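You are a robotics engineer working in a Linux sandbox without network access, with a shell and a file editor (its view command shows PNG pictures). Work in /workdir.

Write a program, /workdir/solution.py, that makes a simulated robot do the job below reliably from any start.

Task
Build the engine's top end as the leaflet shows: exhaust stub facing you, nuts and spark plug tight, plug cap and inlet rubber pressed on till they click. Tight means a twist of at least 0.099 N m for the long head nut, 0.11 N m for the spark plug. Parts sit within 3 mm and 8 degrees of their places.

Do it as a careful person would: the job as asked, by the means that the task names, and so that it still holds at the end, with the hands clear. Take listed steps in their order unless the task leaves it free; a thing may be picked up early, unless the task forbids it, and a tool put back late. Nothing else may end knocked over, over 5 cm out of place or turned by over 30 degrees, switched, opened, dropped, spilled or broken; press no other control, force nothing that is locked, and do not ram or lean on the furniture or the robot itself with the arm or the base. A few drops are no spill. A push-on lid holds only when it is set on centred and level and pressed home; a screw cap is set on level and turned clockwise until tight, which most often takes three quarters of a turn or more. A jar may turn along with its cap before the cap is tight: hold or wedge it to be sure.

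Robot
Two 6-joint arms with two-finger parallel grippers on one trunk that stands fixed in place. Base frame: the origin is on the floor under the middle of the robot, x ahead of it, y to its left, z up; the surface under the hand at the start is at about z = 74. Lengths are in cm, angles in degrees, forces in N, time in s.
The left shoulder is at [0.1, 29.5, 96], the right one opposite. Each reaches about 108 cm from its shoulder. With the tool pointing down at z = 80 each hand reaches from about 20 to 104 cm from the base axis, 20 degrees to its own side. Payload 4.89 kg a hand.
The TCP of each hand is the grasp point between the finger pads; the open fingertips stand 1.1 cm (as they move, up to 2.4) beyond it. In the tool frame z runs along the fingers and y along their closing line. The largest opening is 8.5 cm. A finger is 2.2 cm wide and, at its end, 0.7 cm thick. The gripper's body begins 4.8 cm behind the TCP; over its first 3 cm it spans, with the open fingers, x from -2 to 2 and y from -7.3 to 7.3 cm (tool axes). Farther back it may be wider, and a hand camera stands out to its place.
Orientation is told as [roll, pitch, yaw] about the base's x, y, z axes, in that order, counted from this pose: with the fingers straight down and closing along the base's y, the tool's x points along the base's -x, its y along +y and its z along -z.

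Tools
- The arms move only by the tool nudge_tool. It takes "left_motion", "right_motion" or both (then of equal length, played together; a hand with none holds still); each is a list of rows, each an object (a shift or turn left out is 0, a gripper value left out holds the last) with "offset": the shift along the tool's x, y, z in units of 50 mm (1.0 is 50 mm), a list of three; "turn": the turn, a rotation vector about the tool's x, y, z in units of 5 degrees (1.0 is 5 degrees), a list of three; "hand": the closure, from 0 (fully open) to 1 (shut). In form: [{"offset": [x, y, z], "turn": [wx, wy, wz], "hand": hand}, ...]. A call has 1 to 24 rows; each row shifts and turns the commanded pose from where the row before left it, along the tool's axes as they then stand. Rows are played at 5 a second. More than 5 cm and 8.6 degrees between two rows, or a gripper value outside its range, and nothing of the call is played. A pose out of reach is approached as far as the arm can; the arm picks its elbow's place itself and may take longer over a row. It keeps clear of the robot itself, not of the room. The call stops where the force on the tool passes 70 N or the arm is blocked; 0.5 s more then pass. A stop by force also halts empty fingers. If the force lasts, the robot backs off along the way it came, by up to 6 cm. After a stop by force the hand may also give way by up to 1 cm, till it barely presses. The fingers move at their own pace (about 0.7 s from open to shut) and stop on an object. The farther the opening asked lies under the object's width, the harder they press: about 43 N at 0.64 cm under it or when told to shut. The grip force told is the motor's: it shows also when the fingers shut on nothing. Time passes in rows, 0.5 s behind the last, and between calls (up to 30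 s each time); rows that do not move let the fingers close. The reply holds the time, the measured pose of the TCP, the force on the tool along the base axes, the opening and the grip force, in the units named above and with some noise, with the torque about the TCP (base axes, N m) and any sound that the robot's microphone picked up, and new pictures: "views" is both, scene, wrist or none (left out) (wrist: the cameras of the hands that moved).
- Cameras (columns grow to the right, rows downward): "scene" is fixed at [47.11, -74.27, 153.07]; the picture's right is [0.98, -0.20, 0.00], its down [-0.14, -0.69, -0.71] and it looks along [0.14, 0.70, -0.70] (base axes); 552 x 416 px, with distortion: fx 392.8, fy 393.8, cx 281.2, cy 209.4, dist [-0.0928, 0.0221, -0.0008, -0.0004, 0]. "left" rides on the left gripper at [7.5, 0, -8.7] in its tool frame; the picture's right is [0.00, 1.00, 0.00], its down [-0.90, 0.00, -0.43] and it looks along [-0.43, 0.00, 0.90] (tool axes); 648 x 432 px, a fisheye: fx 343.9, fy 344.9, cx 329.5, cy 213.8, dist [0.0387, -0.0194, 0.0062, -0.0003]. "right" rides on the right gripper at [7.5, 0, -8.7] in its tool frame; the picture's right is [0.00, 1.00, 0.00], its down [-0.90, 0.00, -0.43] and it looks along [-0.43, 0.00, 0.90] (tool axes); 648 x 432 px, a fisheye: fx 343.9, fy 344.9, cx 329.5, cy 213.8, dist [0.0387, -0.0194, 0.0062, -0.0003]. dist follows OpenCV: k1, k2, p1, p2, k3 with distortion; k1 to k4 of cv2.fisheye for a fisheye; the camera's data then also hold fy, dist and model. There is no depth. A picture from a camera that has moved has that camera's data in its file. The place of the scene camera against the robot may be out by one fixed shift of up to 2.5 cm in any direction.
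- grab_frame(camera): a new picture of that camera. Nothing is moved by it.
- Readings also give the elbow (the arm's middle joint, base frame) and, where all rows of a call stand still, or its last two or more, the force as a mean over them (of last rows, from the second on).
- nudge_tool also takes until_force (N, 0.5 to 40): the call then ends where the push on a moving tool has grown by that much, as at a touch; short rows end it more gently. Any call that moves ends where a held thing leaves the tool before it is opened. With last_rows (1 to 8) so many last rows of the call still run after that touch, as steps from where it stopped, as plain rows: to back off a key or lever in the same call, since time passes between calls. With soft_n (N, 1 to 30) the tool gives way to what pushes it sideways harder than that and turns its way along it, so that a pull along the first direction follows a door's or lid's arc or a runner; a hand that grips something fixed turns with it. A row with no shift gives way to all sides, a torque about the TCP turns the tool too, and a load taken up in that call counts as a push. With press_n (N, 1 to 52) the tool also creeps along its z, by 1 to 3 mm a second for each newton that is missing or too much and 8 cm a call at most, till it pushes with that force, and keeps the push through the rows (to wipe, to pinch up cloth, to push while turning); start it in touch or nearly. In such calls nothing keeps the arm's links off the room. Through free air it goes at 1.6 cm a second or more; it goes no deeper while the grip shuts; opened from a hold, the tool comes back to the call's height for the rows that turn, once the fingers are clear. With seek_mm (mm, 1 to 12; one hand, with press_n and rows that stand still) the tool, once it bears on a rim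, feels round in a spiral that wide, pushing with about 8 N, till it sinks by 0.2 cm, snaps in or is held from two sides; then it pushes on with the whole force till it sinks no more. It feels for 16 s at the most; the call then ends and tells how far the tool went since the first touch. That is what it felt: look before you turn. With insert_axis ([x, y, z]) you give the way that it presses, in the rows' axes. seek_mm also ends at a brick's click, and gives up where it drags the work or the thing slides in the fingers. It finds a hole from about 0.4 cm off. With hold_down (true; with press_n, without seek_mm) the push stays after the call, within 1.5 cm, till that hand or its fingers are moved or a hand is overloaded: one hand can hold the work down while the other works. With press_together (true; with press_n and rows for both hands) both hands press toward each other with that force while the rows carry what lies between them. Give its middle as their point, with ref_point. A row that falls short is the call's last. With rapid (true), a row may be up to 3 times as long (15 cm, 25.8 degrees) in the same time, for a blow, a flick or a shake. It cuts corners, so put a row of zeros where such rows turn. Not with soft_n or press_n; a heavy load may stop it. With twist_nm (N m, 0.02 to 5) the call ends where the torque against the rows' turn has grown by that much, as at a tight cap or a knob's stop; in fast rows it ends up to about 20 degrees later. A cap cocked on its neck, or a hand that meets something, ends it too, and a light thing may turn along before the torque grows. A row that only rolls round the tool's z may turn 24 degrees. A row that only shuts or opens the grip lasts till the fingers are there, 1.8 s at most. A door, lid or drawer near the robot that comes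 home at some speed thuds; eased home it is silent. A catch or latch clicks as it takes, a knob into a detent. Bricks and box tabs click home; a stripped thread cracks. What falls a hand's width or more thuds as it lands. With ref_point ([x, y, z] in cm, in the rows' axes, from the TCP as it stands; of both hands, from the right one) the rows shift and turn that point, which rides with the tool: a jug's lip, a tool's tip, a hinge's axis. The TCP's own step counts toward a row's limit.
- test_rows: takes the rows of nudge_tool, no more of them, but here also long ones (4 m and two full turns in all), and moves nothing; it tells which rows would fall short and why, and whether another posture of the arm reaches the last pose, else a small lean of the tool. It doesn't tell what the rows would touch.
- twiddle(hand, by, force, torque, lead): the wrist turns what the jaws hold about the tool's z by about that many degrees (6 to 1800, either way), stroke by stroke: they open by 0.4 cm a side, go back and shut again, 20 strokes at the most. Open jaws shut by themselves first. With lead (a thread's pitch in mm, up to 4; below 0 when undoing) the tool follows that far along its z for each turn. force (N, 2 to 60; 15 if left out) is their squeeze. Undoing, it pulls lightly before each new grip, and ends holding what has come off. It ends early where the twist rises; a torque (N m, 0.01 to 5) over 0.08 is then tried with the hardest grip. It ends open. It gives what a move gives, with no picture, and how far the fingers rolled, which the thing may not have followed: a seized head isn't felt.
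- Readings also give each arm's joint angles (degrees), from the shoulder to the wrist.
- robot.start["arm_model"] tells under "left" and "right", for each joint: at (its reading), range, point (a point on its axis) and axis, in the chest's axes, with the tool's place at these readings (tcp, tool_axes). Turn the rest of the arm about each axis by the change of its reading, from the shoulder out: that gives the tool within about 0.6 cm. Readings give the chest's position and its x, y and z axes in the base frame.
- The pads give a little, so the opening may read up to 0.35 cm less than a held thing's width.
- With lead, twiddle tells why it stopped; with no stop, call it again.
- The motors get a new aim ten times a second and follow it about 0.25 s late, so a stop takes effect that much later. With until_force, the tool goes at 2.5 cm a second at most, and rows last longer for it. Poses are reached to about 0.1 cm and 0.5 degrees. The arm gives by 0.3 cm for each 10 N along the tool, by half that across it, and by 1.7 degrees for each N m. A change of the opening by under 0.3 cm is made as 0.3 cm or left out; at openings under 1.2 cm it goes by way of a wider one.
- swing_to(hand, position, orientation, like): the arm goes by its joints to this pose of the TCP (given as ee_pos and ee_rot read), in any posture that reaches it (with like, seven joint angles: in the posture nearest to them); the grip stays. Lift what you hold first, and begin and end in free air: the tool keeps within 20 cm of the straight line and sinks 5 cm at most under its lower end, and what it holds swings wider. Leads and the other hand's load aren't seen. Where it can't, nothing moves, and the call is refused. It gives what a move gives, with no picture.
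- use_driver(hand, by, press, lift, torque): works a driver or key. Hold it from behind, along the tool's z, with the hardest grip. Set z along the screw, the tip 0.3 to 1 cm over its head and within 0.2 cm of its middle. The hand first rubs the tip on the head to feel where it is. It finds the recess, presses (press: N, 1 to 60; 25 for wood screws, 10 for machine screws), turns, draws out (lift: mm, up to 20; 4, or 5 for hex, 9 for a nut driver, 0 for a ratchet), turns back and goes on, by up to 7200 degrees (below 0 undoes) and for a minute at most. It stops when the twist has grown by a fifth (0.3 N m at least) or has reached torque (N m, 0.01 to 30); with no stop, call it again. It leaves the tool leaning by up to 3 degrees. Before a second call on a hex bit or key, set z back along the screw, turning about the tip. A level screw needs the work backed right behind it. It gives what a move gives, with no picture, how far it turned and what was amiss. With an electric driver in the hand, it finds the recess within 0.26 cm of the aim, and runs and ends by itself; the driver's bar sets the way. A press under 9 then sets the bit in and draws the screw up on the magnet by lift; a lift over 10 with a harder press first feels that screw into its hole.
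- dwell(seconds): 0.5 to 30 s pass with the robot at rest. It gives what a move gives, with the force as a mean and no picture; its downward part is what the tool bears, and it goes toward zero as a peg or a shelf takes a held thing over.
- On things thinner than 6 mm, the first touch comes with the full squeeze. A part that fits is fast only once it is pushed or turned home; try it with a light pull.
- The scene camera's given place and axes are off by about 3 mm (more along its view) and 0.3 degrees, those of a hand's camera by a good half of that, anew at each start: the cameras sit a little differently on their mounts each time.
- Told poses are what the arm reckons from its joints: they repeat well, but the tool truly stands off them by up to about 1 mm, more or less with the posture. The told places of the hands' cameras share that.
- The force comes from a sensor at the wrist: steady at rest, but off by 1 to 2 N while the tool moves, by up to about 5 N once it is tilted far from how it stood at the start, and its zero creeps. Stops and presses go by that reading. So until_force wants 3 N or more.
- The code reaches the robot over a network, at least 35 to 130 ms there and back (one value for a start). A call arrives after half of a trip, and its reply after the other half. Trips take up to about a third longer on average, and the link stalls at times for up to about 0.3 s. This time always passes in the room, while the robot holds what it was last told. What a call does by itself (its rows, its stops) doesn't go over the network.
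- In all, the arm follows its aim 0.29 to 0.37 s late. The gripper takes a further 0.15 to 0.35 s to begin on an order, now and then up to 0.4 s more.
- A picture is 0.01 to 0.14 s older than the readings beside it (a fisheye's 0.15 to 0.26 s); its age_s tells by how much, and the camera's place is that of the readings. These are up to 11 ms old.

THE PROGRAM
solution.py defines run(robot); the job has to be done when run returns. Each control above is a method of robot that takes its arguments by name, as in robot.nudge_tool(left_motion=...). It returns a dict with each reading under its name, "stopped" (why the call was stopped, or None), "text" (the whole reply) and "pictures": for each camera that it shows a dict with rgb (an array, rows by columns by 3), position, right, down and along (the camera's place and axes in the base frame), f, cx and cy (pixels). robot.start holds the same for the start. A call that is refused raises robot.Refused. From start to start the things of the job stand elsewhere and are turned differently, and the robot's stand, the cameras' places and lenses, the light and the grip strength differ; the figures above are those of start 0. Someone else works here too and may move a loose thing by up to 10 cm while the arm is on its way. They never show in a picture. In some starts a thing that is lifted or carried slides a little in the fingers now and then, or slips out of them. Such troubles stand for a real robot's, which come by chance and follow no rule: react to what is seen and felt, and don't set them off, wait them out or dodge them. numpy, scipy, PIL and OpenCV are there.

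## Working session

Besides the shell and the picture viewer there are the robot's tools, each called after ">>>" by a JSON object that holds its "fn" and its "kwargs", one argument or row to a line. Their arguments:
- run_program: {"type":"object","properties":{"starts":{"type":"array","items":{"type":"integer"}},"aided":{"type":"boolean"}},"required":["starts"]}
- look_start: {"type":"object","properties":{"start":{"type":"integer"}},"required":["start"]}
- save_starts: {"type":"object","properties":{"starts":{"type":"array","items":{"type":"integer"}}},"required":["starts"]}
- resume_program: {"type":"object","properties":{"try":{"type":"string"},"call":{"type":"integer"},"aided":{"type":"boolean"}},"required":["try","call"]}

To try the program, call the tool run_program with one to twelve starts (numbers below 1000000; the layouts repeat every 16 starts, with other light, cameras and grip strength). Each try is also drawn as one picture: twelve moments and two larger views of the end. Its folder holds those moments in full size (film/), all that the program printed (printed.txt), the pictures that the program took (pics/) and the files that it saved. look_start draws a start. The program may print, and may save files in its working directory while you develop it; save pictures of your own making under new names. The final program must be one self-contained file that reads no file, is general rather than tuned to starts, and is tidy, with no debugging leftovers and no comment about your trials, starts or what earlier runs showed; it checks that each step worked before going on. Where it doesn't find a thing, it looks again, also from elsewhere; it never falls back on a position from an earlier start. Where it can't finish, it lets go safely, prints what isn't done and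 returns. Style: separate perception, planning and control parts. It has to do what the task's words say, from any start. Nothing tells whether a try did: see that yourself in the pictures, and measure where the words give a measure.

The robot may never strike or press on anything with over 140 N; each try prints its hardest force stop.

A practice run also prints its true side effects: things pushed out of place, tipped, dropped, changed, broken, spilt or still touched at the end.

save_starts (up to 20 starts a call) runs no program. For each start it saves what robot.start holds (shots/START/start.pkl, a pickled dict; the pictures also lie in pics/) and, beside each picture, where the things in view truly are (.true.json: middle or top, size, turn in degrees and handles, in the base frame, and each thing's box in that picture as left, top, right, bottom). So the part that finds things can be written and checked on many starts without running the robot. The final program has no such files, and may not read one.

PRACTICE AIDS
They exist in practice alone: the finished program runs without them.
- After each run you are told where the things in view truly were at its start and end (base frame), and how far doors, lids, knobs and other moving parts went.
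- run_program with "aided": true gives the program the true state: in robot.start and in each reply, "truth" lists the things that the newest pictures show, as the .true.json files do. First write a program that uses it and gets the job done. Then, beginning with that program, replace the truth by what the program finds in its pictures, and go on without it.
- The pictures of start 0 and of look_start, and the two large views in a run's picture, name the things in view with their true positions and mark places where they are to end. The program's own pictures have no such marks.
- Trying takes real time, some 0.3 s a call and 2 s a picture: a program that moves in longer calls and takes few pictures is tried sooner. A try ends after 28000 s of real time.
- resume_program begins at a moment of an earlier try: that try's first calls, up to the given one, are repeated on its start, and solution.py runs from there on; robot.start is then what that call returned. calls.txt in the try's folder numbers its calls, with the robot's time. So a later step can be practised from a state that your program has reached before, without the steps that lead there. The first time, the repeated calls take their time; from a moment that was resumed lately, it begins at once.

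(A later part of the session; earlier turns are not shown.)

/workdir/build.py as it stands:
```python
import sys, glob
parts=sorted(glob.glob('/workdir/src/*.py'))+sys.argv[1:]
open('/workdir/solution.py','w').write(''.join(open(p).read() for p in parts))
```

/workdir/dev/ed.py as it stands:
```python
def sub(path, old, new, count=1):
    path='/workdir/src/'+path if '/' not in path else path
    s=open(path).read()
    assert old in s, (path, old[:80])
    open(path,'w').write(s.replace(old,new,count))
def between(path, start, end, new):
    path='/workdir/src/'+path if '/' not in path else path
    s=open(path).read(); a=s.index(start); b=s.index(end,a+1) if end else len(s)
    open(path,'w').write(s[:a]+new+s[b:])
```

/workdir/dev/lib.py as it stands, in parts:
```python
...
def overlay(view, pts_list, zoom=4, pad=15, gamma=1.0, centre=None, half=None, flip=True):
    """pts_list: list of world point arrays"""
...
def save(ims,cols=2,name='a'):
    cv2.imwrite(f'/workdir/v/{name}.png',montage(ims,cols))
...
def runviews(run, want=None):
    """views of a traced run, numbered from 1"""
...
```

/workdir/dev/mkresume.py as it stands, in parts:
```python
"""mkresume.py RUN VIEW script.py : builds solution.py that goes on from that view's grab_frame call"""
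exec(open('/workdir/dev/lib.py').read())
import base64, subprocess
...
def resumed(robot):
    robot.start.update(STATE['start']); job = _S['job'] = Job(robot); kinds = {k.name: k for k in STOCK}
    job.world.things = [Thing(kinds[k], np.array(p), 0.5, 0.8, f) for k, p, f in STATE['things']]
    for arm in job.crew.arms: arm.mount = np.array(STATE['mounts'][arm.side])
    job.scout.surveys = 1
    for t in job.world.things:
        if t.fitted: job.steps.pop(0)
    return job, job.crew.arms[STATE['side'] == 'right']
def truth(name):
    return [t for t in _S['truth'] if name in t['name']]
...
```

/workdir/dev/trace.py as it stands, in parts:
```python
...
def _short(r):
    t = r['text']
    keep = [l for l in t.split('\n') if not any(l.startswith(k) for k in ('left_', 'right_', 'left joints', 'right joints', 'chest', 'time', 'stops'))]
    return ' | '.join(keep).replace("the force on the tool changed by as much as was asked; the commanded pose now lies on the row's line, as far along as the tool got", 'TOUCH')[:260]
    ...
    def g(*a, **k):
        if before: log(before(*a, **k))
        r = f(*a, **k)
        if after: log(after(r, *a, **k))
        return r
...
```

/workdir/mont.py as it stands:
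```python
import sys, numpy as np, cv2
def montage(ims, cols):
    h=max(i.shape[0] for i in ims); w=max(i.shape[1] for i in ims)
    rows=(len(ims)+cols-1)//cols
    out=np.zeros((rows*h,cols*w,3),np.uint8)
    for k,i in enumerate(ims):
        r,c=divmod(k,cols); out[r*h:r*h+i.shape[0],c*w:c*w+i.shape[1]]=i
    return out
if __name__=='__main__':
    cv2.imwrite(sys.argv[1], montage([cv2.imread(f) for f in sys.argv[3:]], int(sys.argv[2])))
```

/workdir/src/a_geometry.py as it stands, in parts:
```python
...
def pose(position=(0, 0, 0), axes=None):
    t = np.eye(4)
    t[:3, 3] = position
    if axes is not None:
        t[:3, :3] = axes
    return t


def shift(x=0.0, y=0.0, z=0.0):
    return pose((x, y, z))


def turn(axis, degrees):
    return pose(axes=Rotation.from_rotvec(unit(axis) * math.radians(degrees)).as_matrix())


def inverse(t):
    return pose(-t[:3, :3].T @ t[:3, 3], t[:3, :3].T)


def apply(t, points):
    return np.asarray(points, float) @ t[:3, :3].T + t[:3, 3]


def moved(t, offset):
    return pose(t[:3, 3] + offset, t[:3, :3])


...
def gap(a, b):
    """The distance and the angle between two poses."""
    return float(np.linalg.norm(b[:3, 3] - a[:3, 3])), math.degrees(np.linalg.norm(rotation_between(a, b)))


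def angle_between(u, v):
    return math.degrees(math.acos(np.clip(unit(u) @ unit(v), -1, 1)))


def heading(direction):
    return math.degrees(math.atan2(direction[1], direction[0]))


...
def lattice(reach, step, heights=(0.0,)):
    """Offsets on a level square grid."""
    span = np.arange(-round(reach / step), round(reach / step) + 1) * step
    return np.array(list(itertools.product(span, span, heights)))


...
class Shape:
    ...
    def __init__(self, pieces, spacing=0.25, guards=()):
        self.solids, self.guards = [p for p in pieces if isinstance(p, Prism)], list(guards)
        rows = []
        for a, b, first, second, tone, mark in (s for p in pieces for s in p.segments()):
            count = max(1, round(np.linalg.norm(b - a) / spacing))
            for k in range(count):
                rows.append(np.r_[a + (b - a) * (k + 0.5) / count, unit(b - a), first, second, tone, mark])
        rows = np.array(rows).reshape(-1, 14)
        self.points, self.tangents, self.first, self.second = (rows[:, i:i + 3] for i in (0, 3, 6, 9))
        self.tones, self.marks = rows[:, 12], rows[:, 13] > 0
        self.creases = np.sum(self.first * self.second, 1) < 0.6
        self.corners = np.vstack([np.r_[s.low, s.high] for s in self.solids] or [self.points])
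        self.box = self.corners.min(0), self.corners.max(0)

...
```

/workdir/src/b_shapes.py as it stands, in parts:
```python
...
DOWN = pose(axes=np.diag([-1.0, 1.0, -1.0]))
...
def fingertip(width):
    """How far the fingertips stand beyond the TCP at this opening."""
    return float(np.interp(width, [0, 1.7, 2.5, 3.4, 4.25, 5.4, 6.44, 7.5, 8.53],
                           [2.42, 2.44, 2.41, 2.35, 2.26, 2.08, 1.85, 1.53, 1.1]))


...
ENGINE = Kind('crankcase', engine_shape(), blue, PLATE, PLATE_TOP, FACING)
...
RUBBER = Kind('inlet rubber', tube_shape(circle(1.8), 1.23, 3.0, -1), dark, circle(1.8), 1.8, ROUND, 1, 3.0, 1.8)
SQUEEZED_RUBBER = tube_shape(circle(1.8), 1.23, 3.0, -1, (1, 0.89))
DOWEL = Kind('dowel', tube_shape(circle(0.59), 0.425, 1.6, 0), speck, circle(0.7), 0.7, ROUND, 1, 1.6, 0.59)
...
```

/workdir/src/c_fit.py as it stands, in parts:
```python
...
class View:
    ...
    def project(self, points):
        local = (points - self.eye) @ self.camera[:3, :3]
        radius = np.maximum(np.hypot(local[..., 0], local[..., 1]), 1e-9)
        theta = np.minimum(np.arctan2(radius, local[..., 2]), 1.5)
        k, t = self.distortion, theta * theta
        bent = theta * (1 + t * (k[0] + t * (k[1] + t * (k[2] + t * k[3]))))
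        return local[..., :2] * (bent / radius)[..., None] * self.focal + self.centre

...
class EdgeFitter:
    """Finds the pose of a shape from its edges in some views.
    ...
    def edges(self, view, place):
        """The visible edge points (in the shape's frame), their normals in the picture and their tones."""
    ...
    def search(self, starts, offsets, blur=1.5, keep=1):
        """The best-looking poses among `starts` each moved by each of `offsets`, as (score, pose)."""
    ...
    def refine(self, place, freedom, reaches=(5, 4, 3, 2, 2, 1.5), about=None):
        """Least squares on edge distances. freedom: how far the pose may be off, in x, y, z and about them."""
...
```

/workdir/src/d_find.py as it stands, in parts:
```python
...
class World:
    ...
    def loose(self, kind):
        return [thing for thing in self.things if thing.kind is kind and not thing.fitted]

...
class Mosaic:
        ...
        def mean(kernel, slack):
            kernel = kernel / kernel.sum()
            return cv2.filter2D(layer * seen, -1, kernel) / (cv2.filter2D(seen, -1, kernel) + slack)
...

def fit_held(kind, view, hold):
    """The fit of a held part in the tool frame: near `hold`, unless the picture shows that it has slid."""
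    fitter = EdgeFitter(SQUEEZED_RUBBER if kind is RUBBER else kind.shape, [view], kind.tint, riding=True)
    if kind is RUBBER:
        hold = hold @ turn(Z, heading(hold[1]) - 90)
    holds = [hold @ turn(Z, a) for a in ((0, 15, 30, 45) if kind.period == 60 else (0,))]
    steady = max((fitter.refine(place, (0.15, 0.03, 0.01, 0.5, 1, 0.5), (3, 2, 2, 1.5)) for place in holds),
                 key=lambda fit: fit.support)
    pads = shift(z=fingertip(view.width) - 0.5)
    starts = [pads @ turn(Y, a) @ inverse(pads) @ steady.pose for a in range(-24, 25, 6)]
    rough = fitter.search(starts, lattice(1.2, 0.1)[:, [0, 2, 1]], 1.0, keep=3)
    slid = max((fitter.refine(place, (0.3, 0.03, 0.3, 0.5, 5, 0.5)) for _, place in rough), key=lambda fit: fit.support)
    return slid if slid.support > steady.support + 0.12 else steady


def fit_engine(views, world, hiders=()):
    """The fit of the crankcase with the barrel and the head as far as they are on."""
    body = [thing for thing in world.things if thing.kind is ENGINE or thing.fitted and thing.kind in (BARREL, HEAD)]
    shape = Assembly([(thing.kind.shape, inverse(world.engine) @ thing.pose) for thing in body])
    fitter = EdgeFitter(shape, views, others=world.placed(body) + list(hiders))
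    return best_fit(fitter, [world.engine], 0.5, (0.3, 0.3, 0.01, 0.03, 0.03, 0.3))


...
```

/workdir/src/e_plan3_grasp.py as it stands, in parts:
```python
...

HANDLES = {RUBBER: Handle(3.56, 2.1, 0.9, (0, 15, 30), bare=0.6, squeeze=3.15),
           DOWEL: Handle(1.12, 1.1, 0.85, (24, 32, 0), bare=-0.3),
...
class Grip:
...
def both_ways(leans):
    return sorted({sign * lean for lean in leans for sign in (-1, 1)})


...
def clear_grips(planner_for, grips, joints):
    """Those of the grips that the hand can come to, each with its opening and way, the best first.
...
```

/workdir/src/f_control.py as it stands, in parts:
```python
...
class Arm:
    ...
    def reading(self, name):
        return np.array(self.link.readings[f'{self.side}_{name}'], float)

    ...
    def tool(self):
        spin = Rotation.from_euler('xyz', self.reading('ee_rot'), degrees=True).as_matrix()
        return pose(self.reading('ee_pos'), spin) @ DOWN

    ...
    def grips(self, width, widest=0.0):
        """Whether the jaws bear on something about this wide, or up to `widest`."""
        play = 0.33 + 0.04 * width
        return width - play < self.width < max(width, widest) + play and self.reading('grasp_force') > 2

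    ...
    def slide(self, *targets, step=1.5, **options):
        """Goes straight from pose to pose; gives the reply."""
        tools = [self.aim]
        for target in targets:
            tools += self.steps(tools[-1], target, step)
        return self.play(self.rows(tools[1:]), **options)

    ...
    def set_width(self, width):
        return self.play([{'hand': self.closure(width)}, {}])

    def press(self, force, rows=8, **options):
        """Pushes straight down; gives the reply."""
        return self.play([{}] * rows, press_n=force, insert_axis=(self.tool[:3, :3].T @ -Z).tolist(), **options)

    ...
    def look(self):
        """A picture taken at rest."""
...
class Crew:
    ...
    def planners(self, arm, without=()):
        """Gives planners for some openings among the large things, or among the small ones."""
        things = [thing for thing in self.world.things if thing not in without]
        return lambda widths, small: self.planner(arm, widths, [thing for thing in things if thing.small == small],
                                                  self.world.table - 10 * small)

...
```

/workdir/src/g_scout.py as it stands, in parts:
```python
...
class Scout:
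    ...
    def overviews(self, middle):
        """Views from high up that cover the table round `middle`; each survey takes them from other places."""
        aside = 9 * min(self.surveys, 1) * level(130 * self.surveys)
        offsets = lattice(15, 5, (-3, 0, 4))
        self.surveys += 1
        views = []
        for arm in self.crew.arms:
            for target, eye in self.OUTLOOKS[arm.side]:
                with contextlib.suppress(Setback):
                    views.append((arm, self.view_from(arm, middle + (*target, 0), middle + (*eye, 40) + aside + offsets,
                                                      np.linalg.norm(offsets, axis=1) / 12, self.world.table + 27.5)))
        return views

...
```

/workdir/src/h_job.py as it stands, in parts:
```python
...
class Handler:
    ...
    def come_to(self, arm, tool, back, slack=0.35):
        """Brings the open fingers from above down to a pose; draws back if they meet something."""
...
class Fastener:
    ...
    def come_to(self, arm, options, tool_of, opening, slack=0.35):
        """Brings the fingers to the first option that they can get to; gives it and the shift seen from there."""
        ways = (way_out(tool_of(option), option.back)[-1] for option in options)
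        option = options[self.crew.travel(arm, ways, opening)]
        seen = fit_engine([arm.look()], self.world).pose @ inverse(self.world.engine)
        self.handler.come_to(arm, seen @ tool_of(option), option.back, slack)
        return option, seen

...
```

```bash
cd /workdir && cat > dev/t_held2.py <<'E'
exec(open('/workdir/dev/lib.py').read())
def cands(kind, view, hold):
    fitter = EdgeFitter(SQUEEZED_RUBBER if kind is RUBBER else kind.shape, [view], kind.tint, riding=True)
    if kind is RUBBER:
        hold = hold @ turn(Z, heading(hold[1]) - 90)
    holds = [hold @ turn(Z, a) for a in ((0, 15, 30, 45) if kind.period == 60 else (0,))]
    beside = np.outer(np.arange(-0.2, 0.21, 0.05), X)
    starts = holds + [fitter.search(holds, beside, 1.0)[0][1]]
    steady = max((fitter.refine(place, (0.15, 0.03, 0.01, 0.5, 1, 0.5), (3, 2, 2, 1.5)) for place in starts), key=lambda fit: fit.support)
    pads = shift(z=fingertip(view.width) - 0.5)
    down = -view.tool[2, :3] * [1, 0, 1]
    starts = [pads @ turn(Y, a) @ inverse(pads) @ moved(steady.pose, k * down) for a in range(-18, 19, 6) for k in (0.2, 0.5, 0.8, 1.1)]
    rough = fitter.search(starts, lattice(0.2, 0.05)[:, [0, 2, 1]], 1.0, keep=5)
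    slid = max((fitter.refine(place, (0.2, 0.03, 0.2, 0.5, 4, 0.5), (3, 2, 2, 1.5)) for _, place in rough), key=ev)
    return steady, slid
def ev(fit): return (fit.support - 0.4) * (fit.count + 5)
for run in sys.argv[1:]:
    V = runviews(run); prev=None
    for n, v in V.items():
        if not v.load: prev=None; continue
        kind, hold = v.load
        if prev is not None: hold = prev
        st, sl = cands(kind, v, hold); prev = st.pose
        d = sl.pose[:3,3]-st.pose[:3,3]; a = angle_between(sl.pose[:3,2], st.pose[:3,2])
        print(run, n, kind.name.replace(' ','_'), '%.2f %d %.2f %d' % (st.support, st.count, sl.support, sl.count), '%.2f | %.2f %.2f %.1f' % ((st.pose[0,3]-hold[0,3]), d[0], d[2], a), 'down %.2f' % -v.tool[2,0], flush=True)
E
export OMP_NUM_THREADS=1
(python3 dev/t_held2.py 021_start32 021_start34 021_start35 021_start36 021_start38 021_start39 019_start3 > v/h1.txt &
python3 dev/t_held2.py 021_start40 021_start41 021_start42 021_start44 021_start45 021_start47 019_start7 > v/h2.txt; wait)
cat v/h1.txt v/h2.txt | wc -l; cat v/h1.txt v/h2.txt | awk '{e1=($4-0.4)*($5+5); e2=($6-0.4)*($7+5); if (e2>e1+0.06*($5+5) || $4<0.45) print $0, (e2-e1)/($5+5)}'
```

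```text
409
021_start32 59 washer 0.73 68 0.88 70 0.23 | -0.50 0.67 10.5 down -0.24 0.163151
021_start32 72 washer 0.63 70 0.75 70 0.02 | -0.15 0.21 18.1 down -0.24 0.12
021_start32 114 spark_plug 0.52 254 0.65 256 -0.03 | -0.11 0.29 1.7 down -0.17 0.131931
021_start32 115 spark_plug 0.64 254 0.80 255 -0.00 | -0.07 0.18 0.7 down 0.99 0.161544
021_start32 122 plug_cap 0.87 33 0.90 45 0.01 | -0.59 0.65 6.3 down -0.86 0.187895
021_start34 14 inlet_rubber 0.58 206 0.66 204 -0.02 | 0.08 -0.08 0.5 down -0.46 0.0775355
021_start34 15 inlet_rubber 0.56 204 0.70 202 0.02 | 0.10 -0.10 0.5 down 0.02 0.137129
021_start34 83 green_gasket 0.74 204 0.82 204 -0.03 | -0.01 0.03 0.7 down 0.00 0.08
021_start34 119 washer 0.72 70 0.84 72 0.02 | -0.69 0.94 18.2 down -0.24 0.131733
021_start34 120 washer 0.63 70 0.71 70 0.02 | -0.26 0.35 18.3 down -0.61 0.08
021_start34 159 spark_plug 0.43 86 0.56 82 -0.05 | 0.35 0.90 11.8 down 0.33 0.122967
021_start35 35 green_gasket 0.72 204 0.86 205 0.02 | -0.07 0.06 0.4 down -0.00 0.142201
021_start35 36 green_gasket 0.71 204 0.80 204 0.00 | -0.06 0.05 0.5 down -0.00 0.09
021_start35 60 washer 0.60 70 0.72 70 -0.00 | -0.27 0.31 11.3 down 0.00 0.12
021_start35 98 head_nut 0.71 149 0.77 149 0.02 | 0.11 -0.00 2.2 down -0.86 0.06
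021_start35 105 head_nut 0.75 150 0.81 150 0.01 | 0.08 -0.00 1.6 down -0.86 0.06
021_start35 112 spark_plug 0.47 80 0.52 98 -0.03 | -0.64 -1.34 17.2 down -0.87 0.0754118
021_start35 113 spark_plug 0.45 81 0.51 103 -0.00 | -0.70 -1.34 17.9 down -0.87 0.0881395
021_start35 118 spark_plug 0.42 78 0.49 70 -0.06 | 0.41 0.62 11.9 down 0.50 0.0613253
021_start36 18 inlet_rubber 0.53 221 0.59 234 0.03 | 0.06 -0.08 0.1 down -0.25 0.0709292
021_start38 29 dowel 0.80 64 0.86 65 -0.01 | -0.24 0.38 1.1 down -0.40 0.0666667
021_start38 60 head 0.13 352 0.13 321 -0.15 | -0.41 0.11 12.5 down -0.00 0.0234454
021_start38 70 washer 0.51 68 0.71 68 0.03 | -0.25 0.16 12.2 down 0.00 0.2
021_start38 71 washer 0.35 70 0.55 70 -0.08 | -0.32 0.40 13.6 down -0.19 0.2
021_start38 131 spark_plug 0.44 74 0.51 70 0.01 | 0.40 0.76 12.0 down 0.34 0.0644304
021_start38 132 spark_plug 0.42 72 0.46 89 0.00 | -0.54 -1.28 18.3 down -0.93 0.0532468
021_start39 27 dowel 0.70 65 0.77 65 -0.00 | -0.09 0.18 1.8 down 0.40 0.07
021_start39 70 washer 0.73 70 0.83 70 0.03 | -0.04 0.00 6.9 down -0.25 0.1
021_start39 103 head_nut 0.68 101 0.75 101 -0.09 | 0.00 -0.08 1.1 down 0.17 0.07
021_start39 104 head_nut 0.72 103 0.85 102 0.03 | 0.09 -0.20 0.7 down -0.98 0.125833
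021_start39 105 head_nut 0.71 103 0.86 102 0.01 | 0.08 -0.19 0.9 down -0.99 0.145741
021_start39 112 spark_plug 0.59 253 0.70 245 -0.00 | -0.08 0.19 1.8 down 0.93 0.100698
021_start39 113 spark_plug 0.58 254 0.70 241 -0.00 | -0.09 0.20 1.7 down 0.93 0.104942
021_start39 120 plug_cap 0.59 140 0.72 138 0.01 | -0.11 0.20 2.7 down 0.94 0.125586
021_start40 26 dowel 0.72 59 0.79 61 -0.02 | -0.72 1.14 1.4 down -0.53 0.0821875
021_start40 59 head 0.41 526 0.90 526 0.07 | -0.07 0.41 0.6 down -0.02 0.49
021_start40 60 head 0.40 526 0.90 526 0.01 | -0.08 0.41 0.5 down -0.01 0.5
021_start40 65 washer 0.79 68 0.86 68 0.02 | -0.27 0.37 5.3 down -0.01 0.07
021_start40 99 head_nut 0.41 150 0.65 96 -0.01 | 0.51 0.75 18.8 down -0.86 0.152903
021_start40 100 head_nut 0.46 150 0.63 96 0.02 | 0.51 0.78 18.8 down -0.59 0.089871
021_start41 35 green_gasket 0.81 204 0.88 204 -0.00 | -0.02 0.03 0.3 down 0.00 0.07
021_start41 72 washer 0.60 68 0.70 68 0.01 | -0.03 0.07 6.0 down -0.24 0.1
021_start41 83 head_nut 0.02 40 0.11 32 0.21 | 0.42 0.23 18.3 down 0.50 0.141556
021_start41 108 head_nut 0.00 12 0.00 0 -0.00 | -0.40 -0.34 12.0 down 0.50 0.282353
021_start41 112 head_nut 0.81 149 0.87 150 0.04 | -0.01 0.04 0.5 down 0.50 0.0630519
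021_start41 132 spark_plug 0.41 76 0.46 76 -0.01 | -0.10 0.11 0.0 down 0.50 0.05
021_start41 133 spark_plug 0.44 81 0.52 76 -0.01 | 0.21 0.63 5.1 down -0.91 0.0730233
021_start41 134 spark_plug 0.47 82 0.52 101 -0.01 | -1.00 -0.99 18.3 down -0.85 0.0762069
021_start41 141 plug_cap 0.77 43 0.85 63 0.03 | -0.85 0.90 6.6 down -0.87 0.2675
021_start41 142 plug_cap 0.90 44 0.92 58 -0.12 | -0.57 0.60 5.8 down -0.82 0.168571
021_start42 40 barrel 0.65 366 0.72 365 -0.03 | -0.01 0.03 0.0 down -0.00 0.0691375
021_start42 53 head 0.47 526 0.90 528 0.07 | -0.07 0.35 0.3 down 0.00 0.431883
021_start42 54 head 0.44 526 0.90 528 -0.00 | -0.06 0.35 0.5 down 0.00 0.461883
021_start42 72 washer 0.69 70 0.79 70 0.02 | -0.04 0.05 6.4 down -0.24 0.1
021_start42 73 washer 0.62 68 0.68 68 -0.00 | -0.26 0.33 3.1 down -0.52 0.06
021_start42 126 plug_cap 0.84 44 0.90 65 -0.09 | -0.85 0.95 6.7 down -0.86 0.274286
021_start44 28 dowel 0.66 59 0.73 59 -0.06 | -0.08 0.15 0.9 down 0.40 0.07
021_start44 41 barrel 0.71 349 0.78 365 0.00 | 0.00 0.03 0.1 down -0.00 0.0871751
021_start44 59 washer 0.60 70 0.68 69 -0.02 | -0.18 0.21 0.5 down 0.01 0.0762667
021_start44 72 washer 0.61 70 0.72 70 0.05 | -0.25 0.32 12.7 down -0.24 0.11
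021_start44 111 spark_plug 0.42 74 0.41 65 -0.04 | 0.63 1.12 11.3 down 0.50 -0.0111392
021_start45 14 inlet_rubber 0.47 146 0.63 144 0.02 | 0.18 -0.13 0.7 down -0.50 0.156954
021_start45 15 inlet_rubber 0.25 164 0.38 188 -0.01 | -0.15 1.37 6.1 down -0.47 0.12716
021_start45 16 inlet_rubber 0.24 164 0.43 164 0.01 | -0.42 1.23 0.3 down -0.23 0.19
021_start47 39 green_gasket 0.65 204 0.89 203 -0.01 | -0.05 0.13 0.4 down -0.00 0.237656
021_start47 40 green_gasket 0.66 204 0.89 204 0.04 | -0.06 0.12 0.9 down 0.00 0.23
021_start47 57 head 0.76 522 0.82 534 -0.07 | 0.02 0.08 1.1 down -0.00 0.0695636
021_start47 58 head 0.80 532 0.87 534 -0.00 | 0.02 0.08 1.3 down -0.03 0.0717505
021_start47 64 washer 0.58 68 0.66 68 -0.00 | -0.24 0.36 5.7 down 0.01 0.08
021_start47 70 washer 0.86 68 0.91 70 -0.00 | 0.06 -0.07 2.3 down 0.01 0.0639726
021_start47 76 washer 0.64 68 0.75 70 0.03 | -0.41 0.53 17.7 down -0.24 0.119589
021_start47 103 head_nut 0.53 160 0.70 160 -0.04 | 0.12 0.02 3.0 down 0.50 0.17
021_start47 104 head_nut 0.57 158 0.75 133 0.00 | 0.20 0.69 11.9 down -0.86 0.126319
019_start7 23 dowel 0.51 63 0.63 60 -0.12 | -0.22 0.22 1.3 down -0.53 0.109853
019_start7 24 dowel 0.62 64 0.89 57 0.02 | -0.57 0.88 2.2 down -0.56 0.22029
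019_start7 25 dowel 0.61 64 0.79 62 0.02 | -0.67 1.06 1.5 down -0.55 0.168696
019_start7 48 barrel 0.68 366 0.75 366 -0.00 | 0.00 0.02 0.1 down -0.00 0.07
019_start7 65 washer 0.75 70 0.84 70 0.03 | -0.25 0.32 5.1 down 0.00 0.09
019_start7 72 washer 0.39 70 0.45 72 0.07 | -0.72 0.94 10.6 down -0.19 0.0613333
019_start7 97 head_nut 0.82 149 0.92 149 0.02 | 0.02 0.04 1.0 down -0.87 0.1
019_start7 104 head_nut 0.86 149 0.92 149 0.03 | 0.04 0.04 1.2 down -0.87 0.06
019_start7 117 spark_plug 0.36 237 0.45 233 0.01 | -0.29 0.41 4.6 down -0.35 0.0891736
019_start7 126 plug_cap 0.64 138 0.71 138 -0.00 | -0.02 0.14 3.3 down 0.91 0.07
```

```bash
cd /workdir && cat > dev/t_held3.py <<'E'
src=open('/workdir/dev/t_held2.py').read(); exec(src[:src.index('for run in')])
ims=[]
for spec in sys.argv[1:]:
    s,n=spec.split(':'); n=int(n); V=runviews('021_start'+s if len(s)<4 else s,{n-2,n-1,n}); v=V[n]; kind,hold=v.load
    for m in (n-1,n-2):
        if V[m].load: hold=V[m].load[1]
        else: break
    f=EdgeFitter(SQUEEZED_RUBBER if kind is RUBBER else kind.shape,[v],kind.tint,riding=True); st,sl=cands(kind,v,hold)
    pts=[apply(v.tool@p,f.edges(v,p)[0]) for p in (st.pose,sl.pose)]
    z=int(max(2,min(6,330//(np.ptp(v.project(np.vstack(pts)),axis=0).max()+24))))
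    im=overlay(v,[p[::2] for p in pts],z,pad=12,gamma=0.7); cv2.putText(im,spec,(3,14),0,0.5,(0,255,255),1); ims.append(im)
save(ims,4)
E
OMP_NUM_THREADS=1 python3 dev/t_held3.py 40:99 47:103 47:104 38:70 38:71 45:14 45:15 019_start7:24 019_start7:72 32:59 35:118 39:104
```

```text
(no output)
```

View /workdir/v/a.png

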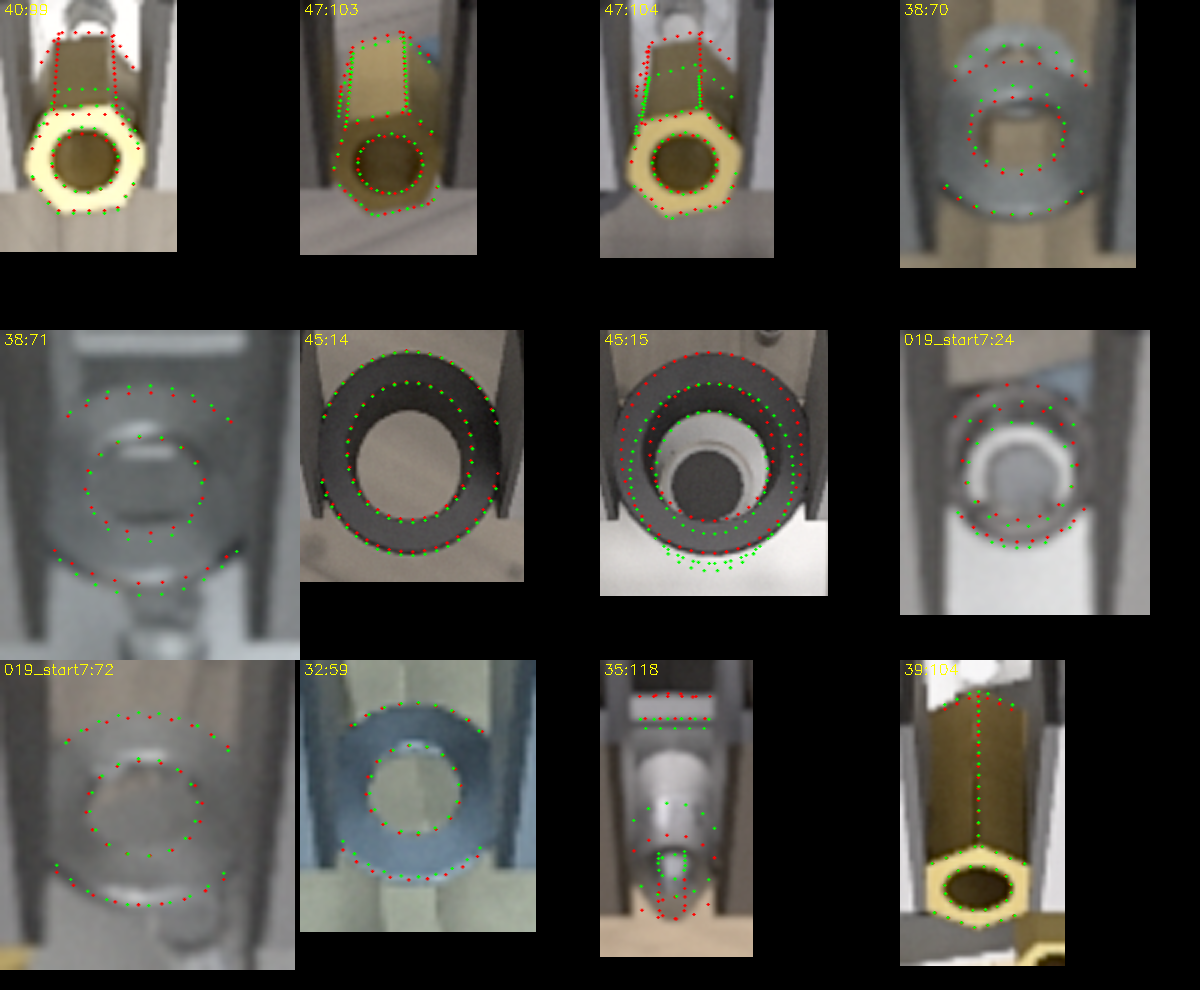

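```bash
cd /workdir && python3 - <<'E'
import collections, numpy as np
rows=[l.split() for f in ('v/h1.txt','v/h2.txt') for l in open(f)]
D=collections.defaultdict(lambda:([],[])); last=None
for r in rows:
    first = not(last and last[0]==r[0] and int(last[1])==int(r[1])-1 and last[2]==r[2]); last=r
    D[r[2]][0 if first else 1].append(float(r[7]))
    if abs(float(r[7]))>0.075: print('first' if first else 'later',' '.join(r))
for k,(a,b) in D.items(): print(k,len(a),'%.3f %.3f'%(np.mean(a),np.std(a)),len(b),'%.3f %.3f'%(np.mean(b),np.std(b)))
E
grep -c "slipped" runs/021*/log.txt | tr '\n' ' '; grep -h "slipped" runs/021*/log.txt
```

```text
first 021_start32 59 washer 0.73 68 0.88 70 0.23 | -0.50 0.67 10.5 down -0.24
first 021_start32 71 washer 0.80 70 0.80 70 0.13 | -0.27 0.36 5.3 down -0.24
first 021_start32 77 washer 0.85 70 0.84 70 0.15 | -0.51 0.67 11.6 down -0.24
first 021_start34 184 plug_cap 0.90 44 0.90 44 0.12 | -0.14 0.15 0.1 down 0.50
first 021_start35 21 dowel 0.89 59 0.89 59 0.12 | -0.01 0.01 0.1 down -0.41
first 021_start35 65 washer 0.71 68 0.76 70 -0.10 | -0.21 0.24 12.0 down -0.24
first 021_start35 77 washer 0.74 68 0.79 68 -0.11 | -0.21 0.29 1.0 down -0.24
first 021_start35 104 head_nut 0.71 149 0.73 149 0.08 | 0.09 -0.11 0.5 down 0.51
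first 021_start38 35 dowel 0.84 59 0.85 60 0.24 | -0.20 0.28 0.5 down -0.43
first 021_start38 60 head 0.13 352 0.13 321 -0.15 | -0.41 0.11 12.5 down -0.00
later 021_start38 71 washer 0.35 70 0.55 70 -0.08 | -0.32 0.40 13.6 down -0.19
first 021_start39 64 washer 0.79 70 0.83 71 0.16 | -0.41 0.56 17.8 down -0.24
first 021_start39 103 head_nut 0.68 101 0.75 101 -0.09 | 0.00 -0.08 1.1 down 0.17
first 021_start40 77 washer 0.77 70 0.76 69 -0.09 | -0.28 0.37 4.2 down -0.24
later 021_start41 59 washer 0.64 68 0.68 68 -0.15 | -0.25 0.36 6.9 down 0.00
first 021_start41 83 head_nut 0.02 40 0.11 32 0.21 | 0.42 0.23 18.3 down 0.50
later 021_start41 142 plug_cap 0.90 44 0.92 58 -0.12 | -0.57 0.60 5.8 down -0.82
first 021_start42 27 dowel 0.74 64 0.76 65 0.20 | -0.08 0.15 0.6 down -0.41
later 021_start42 126 plug_cap 0.84 44 0.90 65 -0.09 | -0.85 0.95 6.7 down -0.86
first 021_start47 45 barrel 0.81 365 0.80 365 -0.08 | -0.05 0.04 0.4 down 0.00
first 019_start7 23 dowel 0.51 63 0.63 60 -0.12 | -0.22 0.22 1.3 down -0.53
first 019_start7 71 washer 0.90 68 0.90 68 -0.17 | -0.28 0.37 3.0 down 0.00
first 019_start7 83 washer 0.93 69 0.93 69 0.16 | 0.00 0.01 0.8 down 0.00
inlet_rubber 15 -0.005 0.029 16 0.011 0.011
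dowel 29 0.007 0.073 29 -0.006 0.019
green_gasket 14 -0.008 0.020 12 0.008 0.014
barrel 12 -0.020 0.033 12 0.004 0.009
copper_gasket 12 -0.012 0.025 12 -0.001 0.003
head 13 -0.020 0.051 14 0.010 0.025
washer 45 0.011 0.070 47 -0.000 0.032
head_nut 45 0.013 0.042 43 0.029 0.017
spark_plug 11 -0.028 0.022 14 -0.004 0.014
plug_cap 6 0.035 0.048 8 -0.018 0.053
runs/021_start32/log.txt:0 runs/021_start34/log.txt:0 runs/021_start35/log.txt:0 runs/021_start36/log.txt:0 runs/021_start38/log.txt:2 runs/021_start39/log.txt:0 runs/021_start40/log.txt:0 runs/021_start41/log.txt:2 runs/021_start42/log.txt:0 runs/021_start44/log.txt:0 runs/021_start45/log.txt:0 runs/021_start47/log.txt:0   51  116.2 SETBACK the inlet rubber slipped out
 292  619.1 SETBACK the head slipped out
 385  809.2 SETBACK the head nut slipped out
 545 1254.0 SETBACK the head nut slipped out
```

```bash
cd /workdir && cat > /tmp/e1.py <<'E'
exec(open('/workdir/dev/ed.py').read())
between('d_find.py','def fit_held','def fit_engine','''def fit_held(kind, view, hold):
    """The fit of a held part in the tool frame: near `hold`, unless the picture plainly shows that it has slid down."""
    fitter = EdgeFitter(SQUEEZED_RUBBER if kind is RUBBER else kind.shape, [view], kind.tint, riding=True)
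    if kind is RUBBER:
        hold = hold @ turn(Z, heading(hold[1]) - 90)
    holds = [hold @ turn(Z, a) for a in ((0, 15, 30, 45) if kind.period == 60 else (0,))]
    holds.append(fitter.search(holds, np.outer(np.linspace(-0.25, 0.25, 11), X), 1.0)[0][1])
    steady = max((fitter.refine(place, (0.15, 0.03, 0.01, 0.5, 1, 0.5), (3, 2, 2, 1.5)) for place in holds),
                 key=lambda fit: fit.support - 0.3 * gap(fit.pose, hold)[0])
    if steady.support > 0.65:
        return steady
    pads, down = shift(z=fingertip(view.width) - 0.5), -view.tool[2, :3] * [1, 0, 1]
    starts = [pads @ turn(Y, a) @ inverse(pads) @ moved(steady.pose, k * down) for a in range(-24, 25, 6) for k in (0.2, 0.5, 0.8, 1.1)]
    rough = fitter.search(starts, lattice(0.2, 0.05)[:, [0, 2, 1]], 1.0, keep=5)
    slid = max((fitter.refine(place, (0.2, 0.03, 0.2, 0.5, 4, 0.5), (3, 2, 2, 1.5)) for _, place in rough), key=lambda fit: fit.support)
    return slid if slid.support > steady.support + 0.3 and slid.count > 0.8 * steady.count else steady


''')
sub('a_geometry.py','self.second, 1) < 0.6','self.second, 1) < 0.68')
sub('f_control.py',"self.reading('grasp_force') > 2","self.reading('grasp_force') > 0.7")
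sub('e_plan3_grasp.py','squeeze=3.15','squeeze=3.05')
E
python3 /tmp/e1.py; grep -n "floor" src/f_control.py src/g_scout.py; grep -n "w 3\.[0-9]* g" runs/021*/log.txt | head -40 | awk '{for(i=1;i<=NF;i++) if($i=="w") printf "%s/%s ", $(i+1), $(i+3)}'; echo; cat dev/t_block.py; cat dev/t_plan.py
```

```text
src/f_control.py:185:    def planner(self, arm, widths, things, floor=None, parking=False):
src/f_control.py:190:                       Obstacles(floor or self.world.table, placed, centres[0], radii + 2))
src/f_control.py:198:    def travel(self, arm, tools, width=None, floor=None, parking=False):
src/f_control.py:202:        planner = self.planner(arm, [min(arm.width, width or arm.width)], self.world.things, floor, parking)
src/g_scout.py:24:    def view_from(self, arm, target, eyes, costs, floor=None):
src/g_scout.py:25:        planner = self.crew.planner(arm, [FULL_OPENING], self.world.things, floor)
src/g_scout.py:27:        self.crew.travel(arm, tools, FULL_OPENING, floor)
3.23/4.3 3.61/14.7 3.61/18.1 3.61/18.5 3.61/0.1 3.61/0.0 3.53/0.0 3.31/0.1 3.31/0.1 3.27/0.1 3.76/0.0 3.0/0.1 3.0/0.1 3.04/0.0 3.04/0.1 3.04/0.0 3.04/0.1 3.31/0.0 3.31/0.2 3.34/0.1 3.34/0.1 3.31/0.1 3.38/0.1 3.38/0.0 3.38/0.0 3.38/0.1 3.38/0.1 3.38/0.0 3.46/0.0 3.46/0.1 3.32/4.1 3.6/14.7 3.6/14.8 3.6/14.3 3.64/0.1 3.64/0.1 3.52/0.0 3.32/0.0 3.32/0.0 3.28/0.1 
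src=open('/workdir/dev/t_plan.py').read(); exec(src[:src.index("if __name__")])
def blockers(pl,tools):
    q=pl.kinematics.solve(tools); 
    if np.isnan(q).any(): return -9,'reach'
    c,r=pl.kinematics.body(q,pl.hand); best=(9,'')
    d=c[...,2]-r-pl.obstacles.table; i=np.unravel_index(d.argmin(),d.shape); best=(d[i],'table s%d'%i[1])
    for sh,p in pl.obstacles.things:
        d=sh.distance(apply(inverse(p),c),r+4)-r; i=np.unravel_index(d.argmin(),d.shape)
        if d[i]<best[0]:
            n=[k.name for k in STOCK if k.shape is sh][0]; k=i[1]-len(pl.kinematics.spheres)
            best=(d[i],'%s w%d %s'%(n,i[0],pl.hand[k].round(1) if k>=0 else 'arm%d'%i[1]))
    return best
for s,xy in ((27,(82.3,-3.6)),(1,(86.2,3.9)),(5,(78.4,-1.9))):
  for built in (0,1):
    j=job_for(s); w=j.world
    if built: w.things+=[Thing(BARREL,w.engine@shift(z=14),fitted=True),Thing(HEAD,w.engine@shift(z=21),fitted=True)]
    t=min(w.loose(NUT),key=lambda t:flat_distance(t.middle,xy))
    G=list(moving_grips(t,float(w.floor(t.middle)))); res=[]
    for arm in j.crew.arms:
        P=j.crew.planners(arm,[t])
        for g in G:
            pl=P((g.width,g.span+.8),False)
            for b in (Z,-g.tool[:3,2]):
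                d,why=blockers(pl,way_out(g.tool,b)); res.append((round(float(d),2),arm.side,g.span,g.tool[:3,1].round(2).tolist(),g.tool[:3,2].round(2).tolist(),why))
    res.sort(key=lambda r:-r[0]); print(s,built)
    for r in list({str(r[1:]):r for r in res}.values())[:5]: print('   ',*r)
import time
exec(open('/workdir/dev/lib.py').read())
KINDS={k.name:k for k in STOCK}
class FakeRobot:
    class Refused(Exception): pass
    def __init__(self,s): self.start=pickle.load(open(f'/workdir/shots/{s}/start.pkl','rb'))
def job_for(s):
    j=Job(FakeRobot(s))
    th,j.world.outline=pickle.load(open(f'/workdir/dev/world{s}.pkl','rb')); j.world.things=[Thing(KINDS[n],p) for n,p in th]
    return j
if __name__=='__main__':
  for s in map(int,sys.argv[1:]):
    j=job_for(s); w=j.world; out=[]; T0=time.time()
    for place in LEAFLET_STEPS:
        c=w.loose(place.kind)
        if not c: out.append(place.kind.name[:4]+':none'); continue
        t=c[0]; t0=time.time(); arm,grips,direct=j.plan(t,place)
        txt=f"{place.kind.name[:6]}:{arm.side[0]}"+('%.1f/%d'%(grips[0].cost,angle_between(grips[0].tool[:3,2],-Z)) if grips else 'NOGRIP')+('' if direct else ' INDIRECT')
        w.things.remove(t); f=Thing(place.kind,w.engine@shift(*place.spot,place.seat),fitted=True); w.things.append(f)
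        try:
            if place.kind is DOWEL: a,o=j.fastener.best_arm(lambda arm: clear_grips(j.crew.planners(arm,[f]),seated_grips(f),arm.joints)); txt+=f'+{a.side[0]}%.1f'%o[0].cost
            if place.kind in (RUBBER,CAP): a,o=j.fastener.best_arm(lambda arm: pushes_for(j.crew.planners(arm,[f]),f,arm.joints)); txt+=f'+{a.side[0]}%.1f'%o[0].cost
            if place.kind in THREADS:
                a,o=j.fastener.best_arm(lambda arm: strokes_for(j.crew.planners(arm,[f]),f.pose,THREADS[place.kind],arm.joints)); txt+=f'+{a.side[0]}%.1f/%d/%d'%(o[0].cost,angle_between(o[0].grip[:3,2],-Z),o[0].sweep)
        except Setback: txt+='+FAIL'
        out.append(txt)
    print(s,'%.0fs'%(time.time()-T0),' '.join(out),flush=True)
```

```bash
cd /workdir && for s in 38 34 45; do sed -n '/==== inlet/,/==== dowel/p' runs/021_start$s/log.txt | grep -v "detect\|plan" | cut -c1-220 | tail -22; echo; done
```

```text
  70  175.7    . r 7 {'until_force': 5} [ 71.14 -16.37  77.43] w 4.93 g 0.0 F [-0.5  0.1  0.2] Tz 0.0 
  71  177.2    . r 2  [ 71.14 -16.37  77.46] w 3.25 g 3.2 F [-0.5 -0.3  0.7] Tz 0.0 
  75  181.2 held v21 s0.62 n193 d[-0.03 -0.    0.  ] a0.3
  79  192.7 held v22 s0.64 n193 d[ 0.02  0.   -0.  ] a0.2
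  79  192.7 engine v22 s0.59 n705 d[-0.07 -0.17 -0.  ] y-0.24
  80  194.3 aimed lean 0 err [ 0.04  0.01 -0.05]
  81  196.6    . r 8 {'until_force': 4} [69.42 -6.86 90.06] w 3.25 g 3.5 F [-0.3  0.2 -0.3] Tz -0.01 
  81  196.6 lowered [ 0.03  0.04 12.52]
  82  198.9    . r 8 {'press_n': 8} [69.44 -6.85 89.34] w 3.39 g 8.6 F [-0.5 -0.8  8.3] Tz 0.0 
  83  201.2    . r 8 {'press_n': 15} [69.41 -6.86 88.3 ] w 3.39 g 9.0 F [-3.  -1.4 14. ] Tz 0.01 
  84  203.1    . r 2  [69.41 -6.86 88.3 ] w 4.58 g 0.1 F [-0.3 -0.1 -0.3] Tz 0.0 
  87  205.9 engine v23 s0.58 n656 d[-0.09 -0.19  0.  ] y-0.19
  87  205.9 ON v23 inlet rubber s0.74 n308 off[0.1  0.07 0.01] lean0.1
  87  205.9 -- press_on_top
  88  208.3    . r 5  [69.51 -6.77 98.77] w 2.2 g 0.0 F [-0.4 -1.1 -1. ] Tz -0.01 
  90  209.4 engine v24 s0.64 n891 d[-0.09 -0.16 -0.  ] y-0.14
  92  213.0    . r 7 {'until_force': 5} [69.35 -6.89 92.91] w 2.2 g 0.2 F [-0.4  0.3  0.2] Tz -0.01 
  93  215.6    . r 10 {'until_force': 4} [69.37 -6.87 91.53] w 2.2 g 0.1 F [-0.4 -0.9  0.8] Tz 0.0 stopped in row 10 (right hand): TOUCH
  94  217.9    . r 8 {'press_n': 15} [69.39 -6.87 91.52] w 2.2 g 0.6 F [-0.2 -0.7 13.8] Tz 0.01 
  95  220.2    . r 8 {'press_n': 30} [69.38 -6.82 91.39] w 2.27 g 2.5 F [-5.4 -2.1 30.1] Tz 0.04 heard: snap
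  96  221.7 done press_on_top None
  96  221.7 ==== dowel (-2.9, 2.9)

  42  103.3    . r 7 {'until_force': 5} [ 79.87 -50.65  77.88] w 4.91 g 0.1 F [ 0.3  0.2 -0.5] Tz 0.04 
  43  105.3    . r 2  [ 79.79 -50.64  77.78] w 3.32 g 4.1 F [ 0.2  0.5 -0.4] Tz 0.01 stopped in row 2 (right hand): the held thing left the tool; the commanded pose is now the measured one
  47  109.9 held v14 s0.58 n206 d[-0.02 -0.   -0.  ] a0.7
  51  119.6 held v15 s0.70 n202 d[ 0.13  0.   -0.12] a0.9
  51  119.6 engine v15 s0.61 n699 d[-0.01  0.07  0.  ] y-0.13
  53  123.2 aimed lean 2 err [ 0.03  0.01 -0.  ]
  54  125.6    . r 8 {'until_force': 4} [74.49 -6.82 89.77] w 3.6 g 14.7 F [-0.5  0.6  0. ] Tz 0.01 
  54  125.6 lowered [ 0.05  0.02 12.38]
  55  127.9    . r 8 {'press_n': 8} [74.48 -6.77 89.45] w 3.6 g 14.8 F [-2.7  0.   9.5] Tz 0.0 
  56  130.3    . r 8 {'press_n': 15} [74.51 -6.78 88.84] w 3.6 g 14.3 F [-0.4  1.6 10.3] Tz -0.01 
  57  132.3    . r 2  [74.5  -6.79 88.85] w 4.61 g 0.2 F [-0.5  1.  -0.5] Tz 0.0 
  60  135.1 engine v16 s0.64 n679 d[-0.02  0.03 -0.  ] y-0.01
  60  135.1 ON v16 inlet rubber s0.77 n308 off[0.09 0.09 0.05] lean0.4
  60  135.1 -- press_on_top
  61  137.6    . r 5  [74.43 -6.94 98.67] w 2.24 g 0.0 F [-0.3  0.3 -0.9] Tz -0.01 
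  63  138.7 engine v17 s0.69 n885 d[-0.03  0.05 -0.  ] y-0.03
  65  142.4    . r 7 {'until_force': 5} [74.37 -6.87 92.89] w 2.19 g 0.0 F [-0.3  0.2  0.1] Tz 0.0 
  66  144.9    . r 10 {'until_force': 4} [74.35 -6.86 91.49] w 2.24 g 0.0 F [0.3 0.1 2.1] Tz 0.0 stopped in row 10 (right hand): TOUCH
  67  147.3    . r 8 {'press_n': 15} [74.38 -6.83 91.47] w 2.24 g 0.5 F [-2.8 -0.9 15.9] Tz 0.0 
  68  149.7    . r 8 {'press_n': 30} [74.34 -6.82 91.38] w 2.28 g 2.3 F [-5.6 -1.7 30.8] Tz -0.04 heard: snap
  69  151.2 done press_on_top None
  69  151.2 ==== dowel (-2.9, 2.9)

  52  121.6 engine v15 s0.67 n462 d[ 0.06 -0.04 -0.  ] y0.14
  55  125.5 held v16 s0.52 n260 d[-0. -0. -0.] a0.2
  55  125.5 engine v16 s0.62 n399 d[ 0.09 -0.05  0.  ] y0.10
  59  130.8 aimed lean 14 err [ 0.02  0.2  -0.16]
  60  132.7    . r 7 {'until_force': 4} [84.45 -7.58 89.8 ] w 3.4 g 8.5 F [1.6 0.1 1.4] Tz 0.01 stopped in row 6 (right hand): TOUCH
  61  134.1    . r 4 {'until_force': 4} [84.42 -7.47 89.78] w 3.4 g 8.8 F [ 0.9 -0.1  2.4] Tz 0.0 stopped in row 4 (right hand): TOUCH
  62  146.2    . r 4 {'press_n': 8, 'seek_mm': 3} [84.63 -7.37 88.91] w 3.4 g 8.9 F [-1.2  0.5  0. ] Tz -0.01 the right tool went since the first touch: [0.22, 0.09, -0.86] | stopped in row 4 (right hand): it sank and be
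  62  146.2 lowered [ 0.06  0.37 12.05]
  63  148.6    . r 8 {'press_n': 8} [84.56 -7.26 88.45] w 3.45 g 8.8 F [-3.6 -0.6  8.1] Tz 0.05 
  64  151.0    . r 8 {'press_n': 15} [84.59 -7.3  88.32] w 3.4 g 9.3 F [-7.  -0.5 14.9] Tz 0.01 
  65  153.0    . r 2  [84.58 -7.27 88.22] w 4.6 g 0.0 F [-0.2  0.1  0.7] Tz 0.02 
  68  156.0 engine v17 s0.56 n457 d[ 0.09 -0.04 -0.  ] y-0.06
  68  156.0 ON v17 inlet rubber s0.83 n300 off[0.04 0.11 0.35] lean1.7
  68  156.0 -- press_on_top
  69  158.6    . r 6  [84.37 -6.68 98.74] w 2.2 g 0.0 F [-0.5 -0.5 -0.1] Tz 0.01 
  71  159.8 engine v18 s0.71 n399 d[ 0.06 -0.04 -0.  ] y0.18
  73  163.7    . r 7 {'until_force': 5} [84.48 -6.78 92.87] w 2.2 g 0.1 F [-0.8  0.1  0.8] Tz 0.03 
  74  166.3    . r 10 {'until_force': 4} [84.47 -6.81 91.44] w 2.2 g 0.7 F [-0.2 -0.6  1. ] Tz 0.02 stopped in row 10 (right hand): TOUCH
  75  168.7    . r 8 {'press_n': 15} [84.47 -6.79 91.41] w 2.2 g 0.1 F [-1.9 -1.4 14.5] Tz 0.01 
  76  171.1    . r 8 {'press_n': 30} [84.45 -6.79 91.32] w 2.25 g 1.8 F [-2.9 -1.1 29.6] Tz 0.02 heard: snap
  77  172.7 done press_on_top None
  77  172.7 ==== dowel (-2.9, 2.9)
```

```bash
cd /workdir && cat > /tmp/e2.py <<'E'
exec(open('/workdir/dev/ed.py').read())
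sub('f_control.py',"self.reading('grasp_force') > 0.7","self.reading('grasp_force') > 0.5")
sub('e_plan3_grasp.py','squeeze=3.05','squeeze=3.1')
sub('g_scout.py','''        self.surveys += 1
''','''        floor = None if self.world.loose(ENGINE) else self.world.table + 27.5
        self.surveys += 1
''')
sub('g_scout.py','/ 12, self.world.table + 27.5)','/ 12, floor)')
E
python3 /tmp/e2.py
cat > dev/x8.py <<'E'
def run(robot):
    job, arm = resumed(robot)
    w = job.world; thing = [t for t in w.things if t.fitted and t.kind is DOWEL][0]
    def tell(tag):
        v = arm.look()
        tip = apply(arm.tool, (0.8 * -np.sign(arm.tool[2, 0]), 0, fingertip(arm.width)))
        print(tag, tip, 'w', arm.width, 'g', arm.reading('grasp_force'), 'F', arm.force, [(t.get('centre'), t.get('tilt'), t.get('foot_top_z')) for t in truth('dowel') if t['centre'][2] > 80])
    tell('start')
    top = thing.pose @ shift(z=1.6 + 0.9)
    grips = [Grip(thing.pose, top @ turn(Z, yaw) @ DOWN @ turn(Y, lean) @ shift(x=0.8 * np.sign(lean), z=-fingertip(0.9)), 0.9, abs(lean) / 60)
             for yaw in range(0, 360, 15) for lean in both_ways((22, 28, 34, 40))]
    grips = clear_grips(job.crew.planners(arm, [thing]), grips, arm.joints)
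    grip, seen = job.fastener.come_to(arm, grips, lambda g: g.tool, grips[0].opening)
    print('lean', angle_between(grip.tool[:3, 2], -Z), 'stud', apply(seen @ thing.pose, (0, 0, 0)))
    tell('down')
    arm.set_width(0.9); tell('narrow')
    print(_short(arm.slide(moved(arm.aim, -1.0 * Z), step=0.1, until_force=4))); tell('touch')
    for f in (8, 15, 25, 35):
        arm.press(f); tell('p%d' % f)
    arm.slide(moved(arm.aim, 1.5 * Z)); tell('lift')
    print(_short(arm.slide(moved(arm.aim, -1.5 * Z), step=0.1, until_force=4))); tell('touch')
    r = arm.press(30, 4, seek_mm=1.5); print(_short(r)); tell('seek')
    arm.slide(moved(arm.aim, 1.5 * Z)); tell('lift')
    print(_short(arm.slide(moved(arm.aim, -1.5 * Z), step=0.1, until_force=4))); tell('touch')
    arm.slide(moved(arm.aim, 1.0 * Z)); arm.set_width(grip.opening); tell('open')
    arm.slide(moved(arm.aim, 4 * grip.back)); tell('up')
E
grep -n "ON v.* dowel" runs/021_start36/log.txt; grep -c . runs/021_start36/calls.txt; python3 dev/mkresume.py 021_start36 26 dev/x8.py
```

```text
86: 113  252.1 ON v26 dowel s0.78 n94 off[-0.12  0.09  0.62] lean1.2
115: 153  345.3 ON v33 dowel s0.70 n41 off[0.04 0.01 2.99] lean0.7
381
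resume 021_start36 call 113
```

```bash
cd /workdir && python3 dev/mkresume.py 021_start36 27 dev/x8.py
```

```text
resume 021_start36 call 116
```

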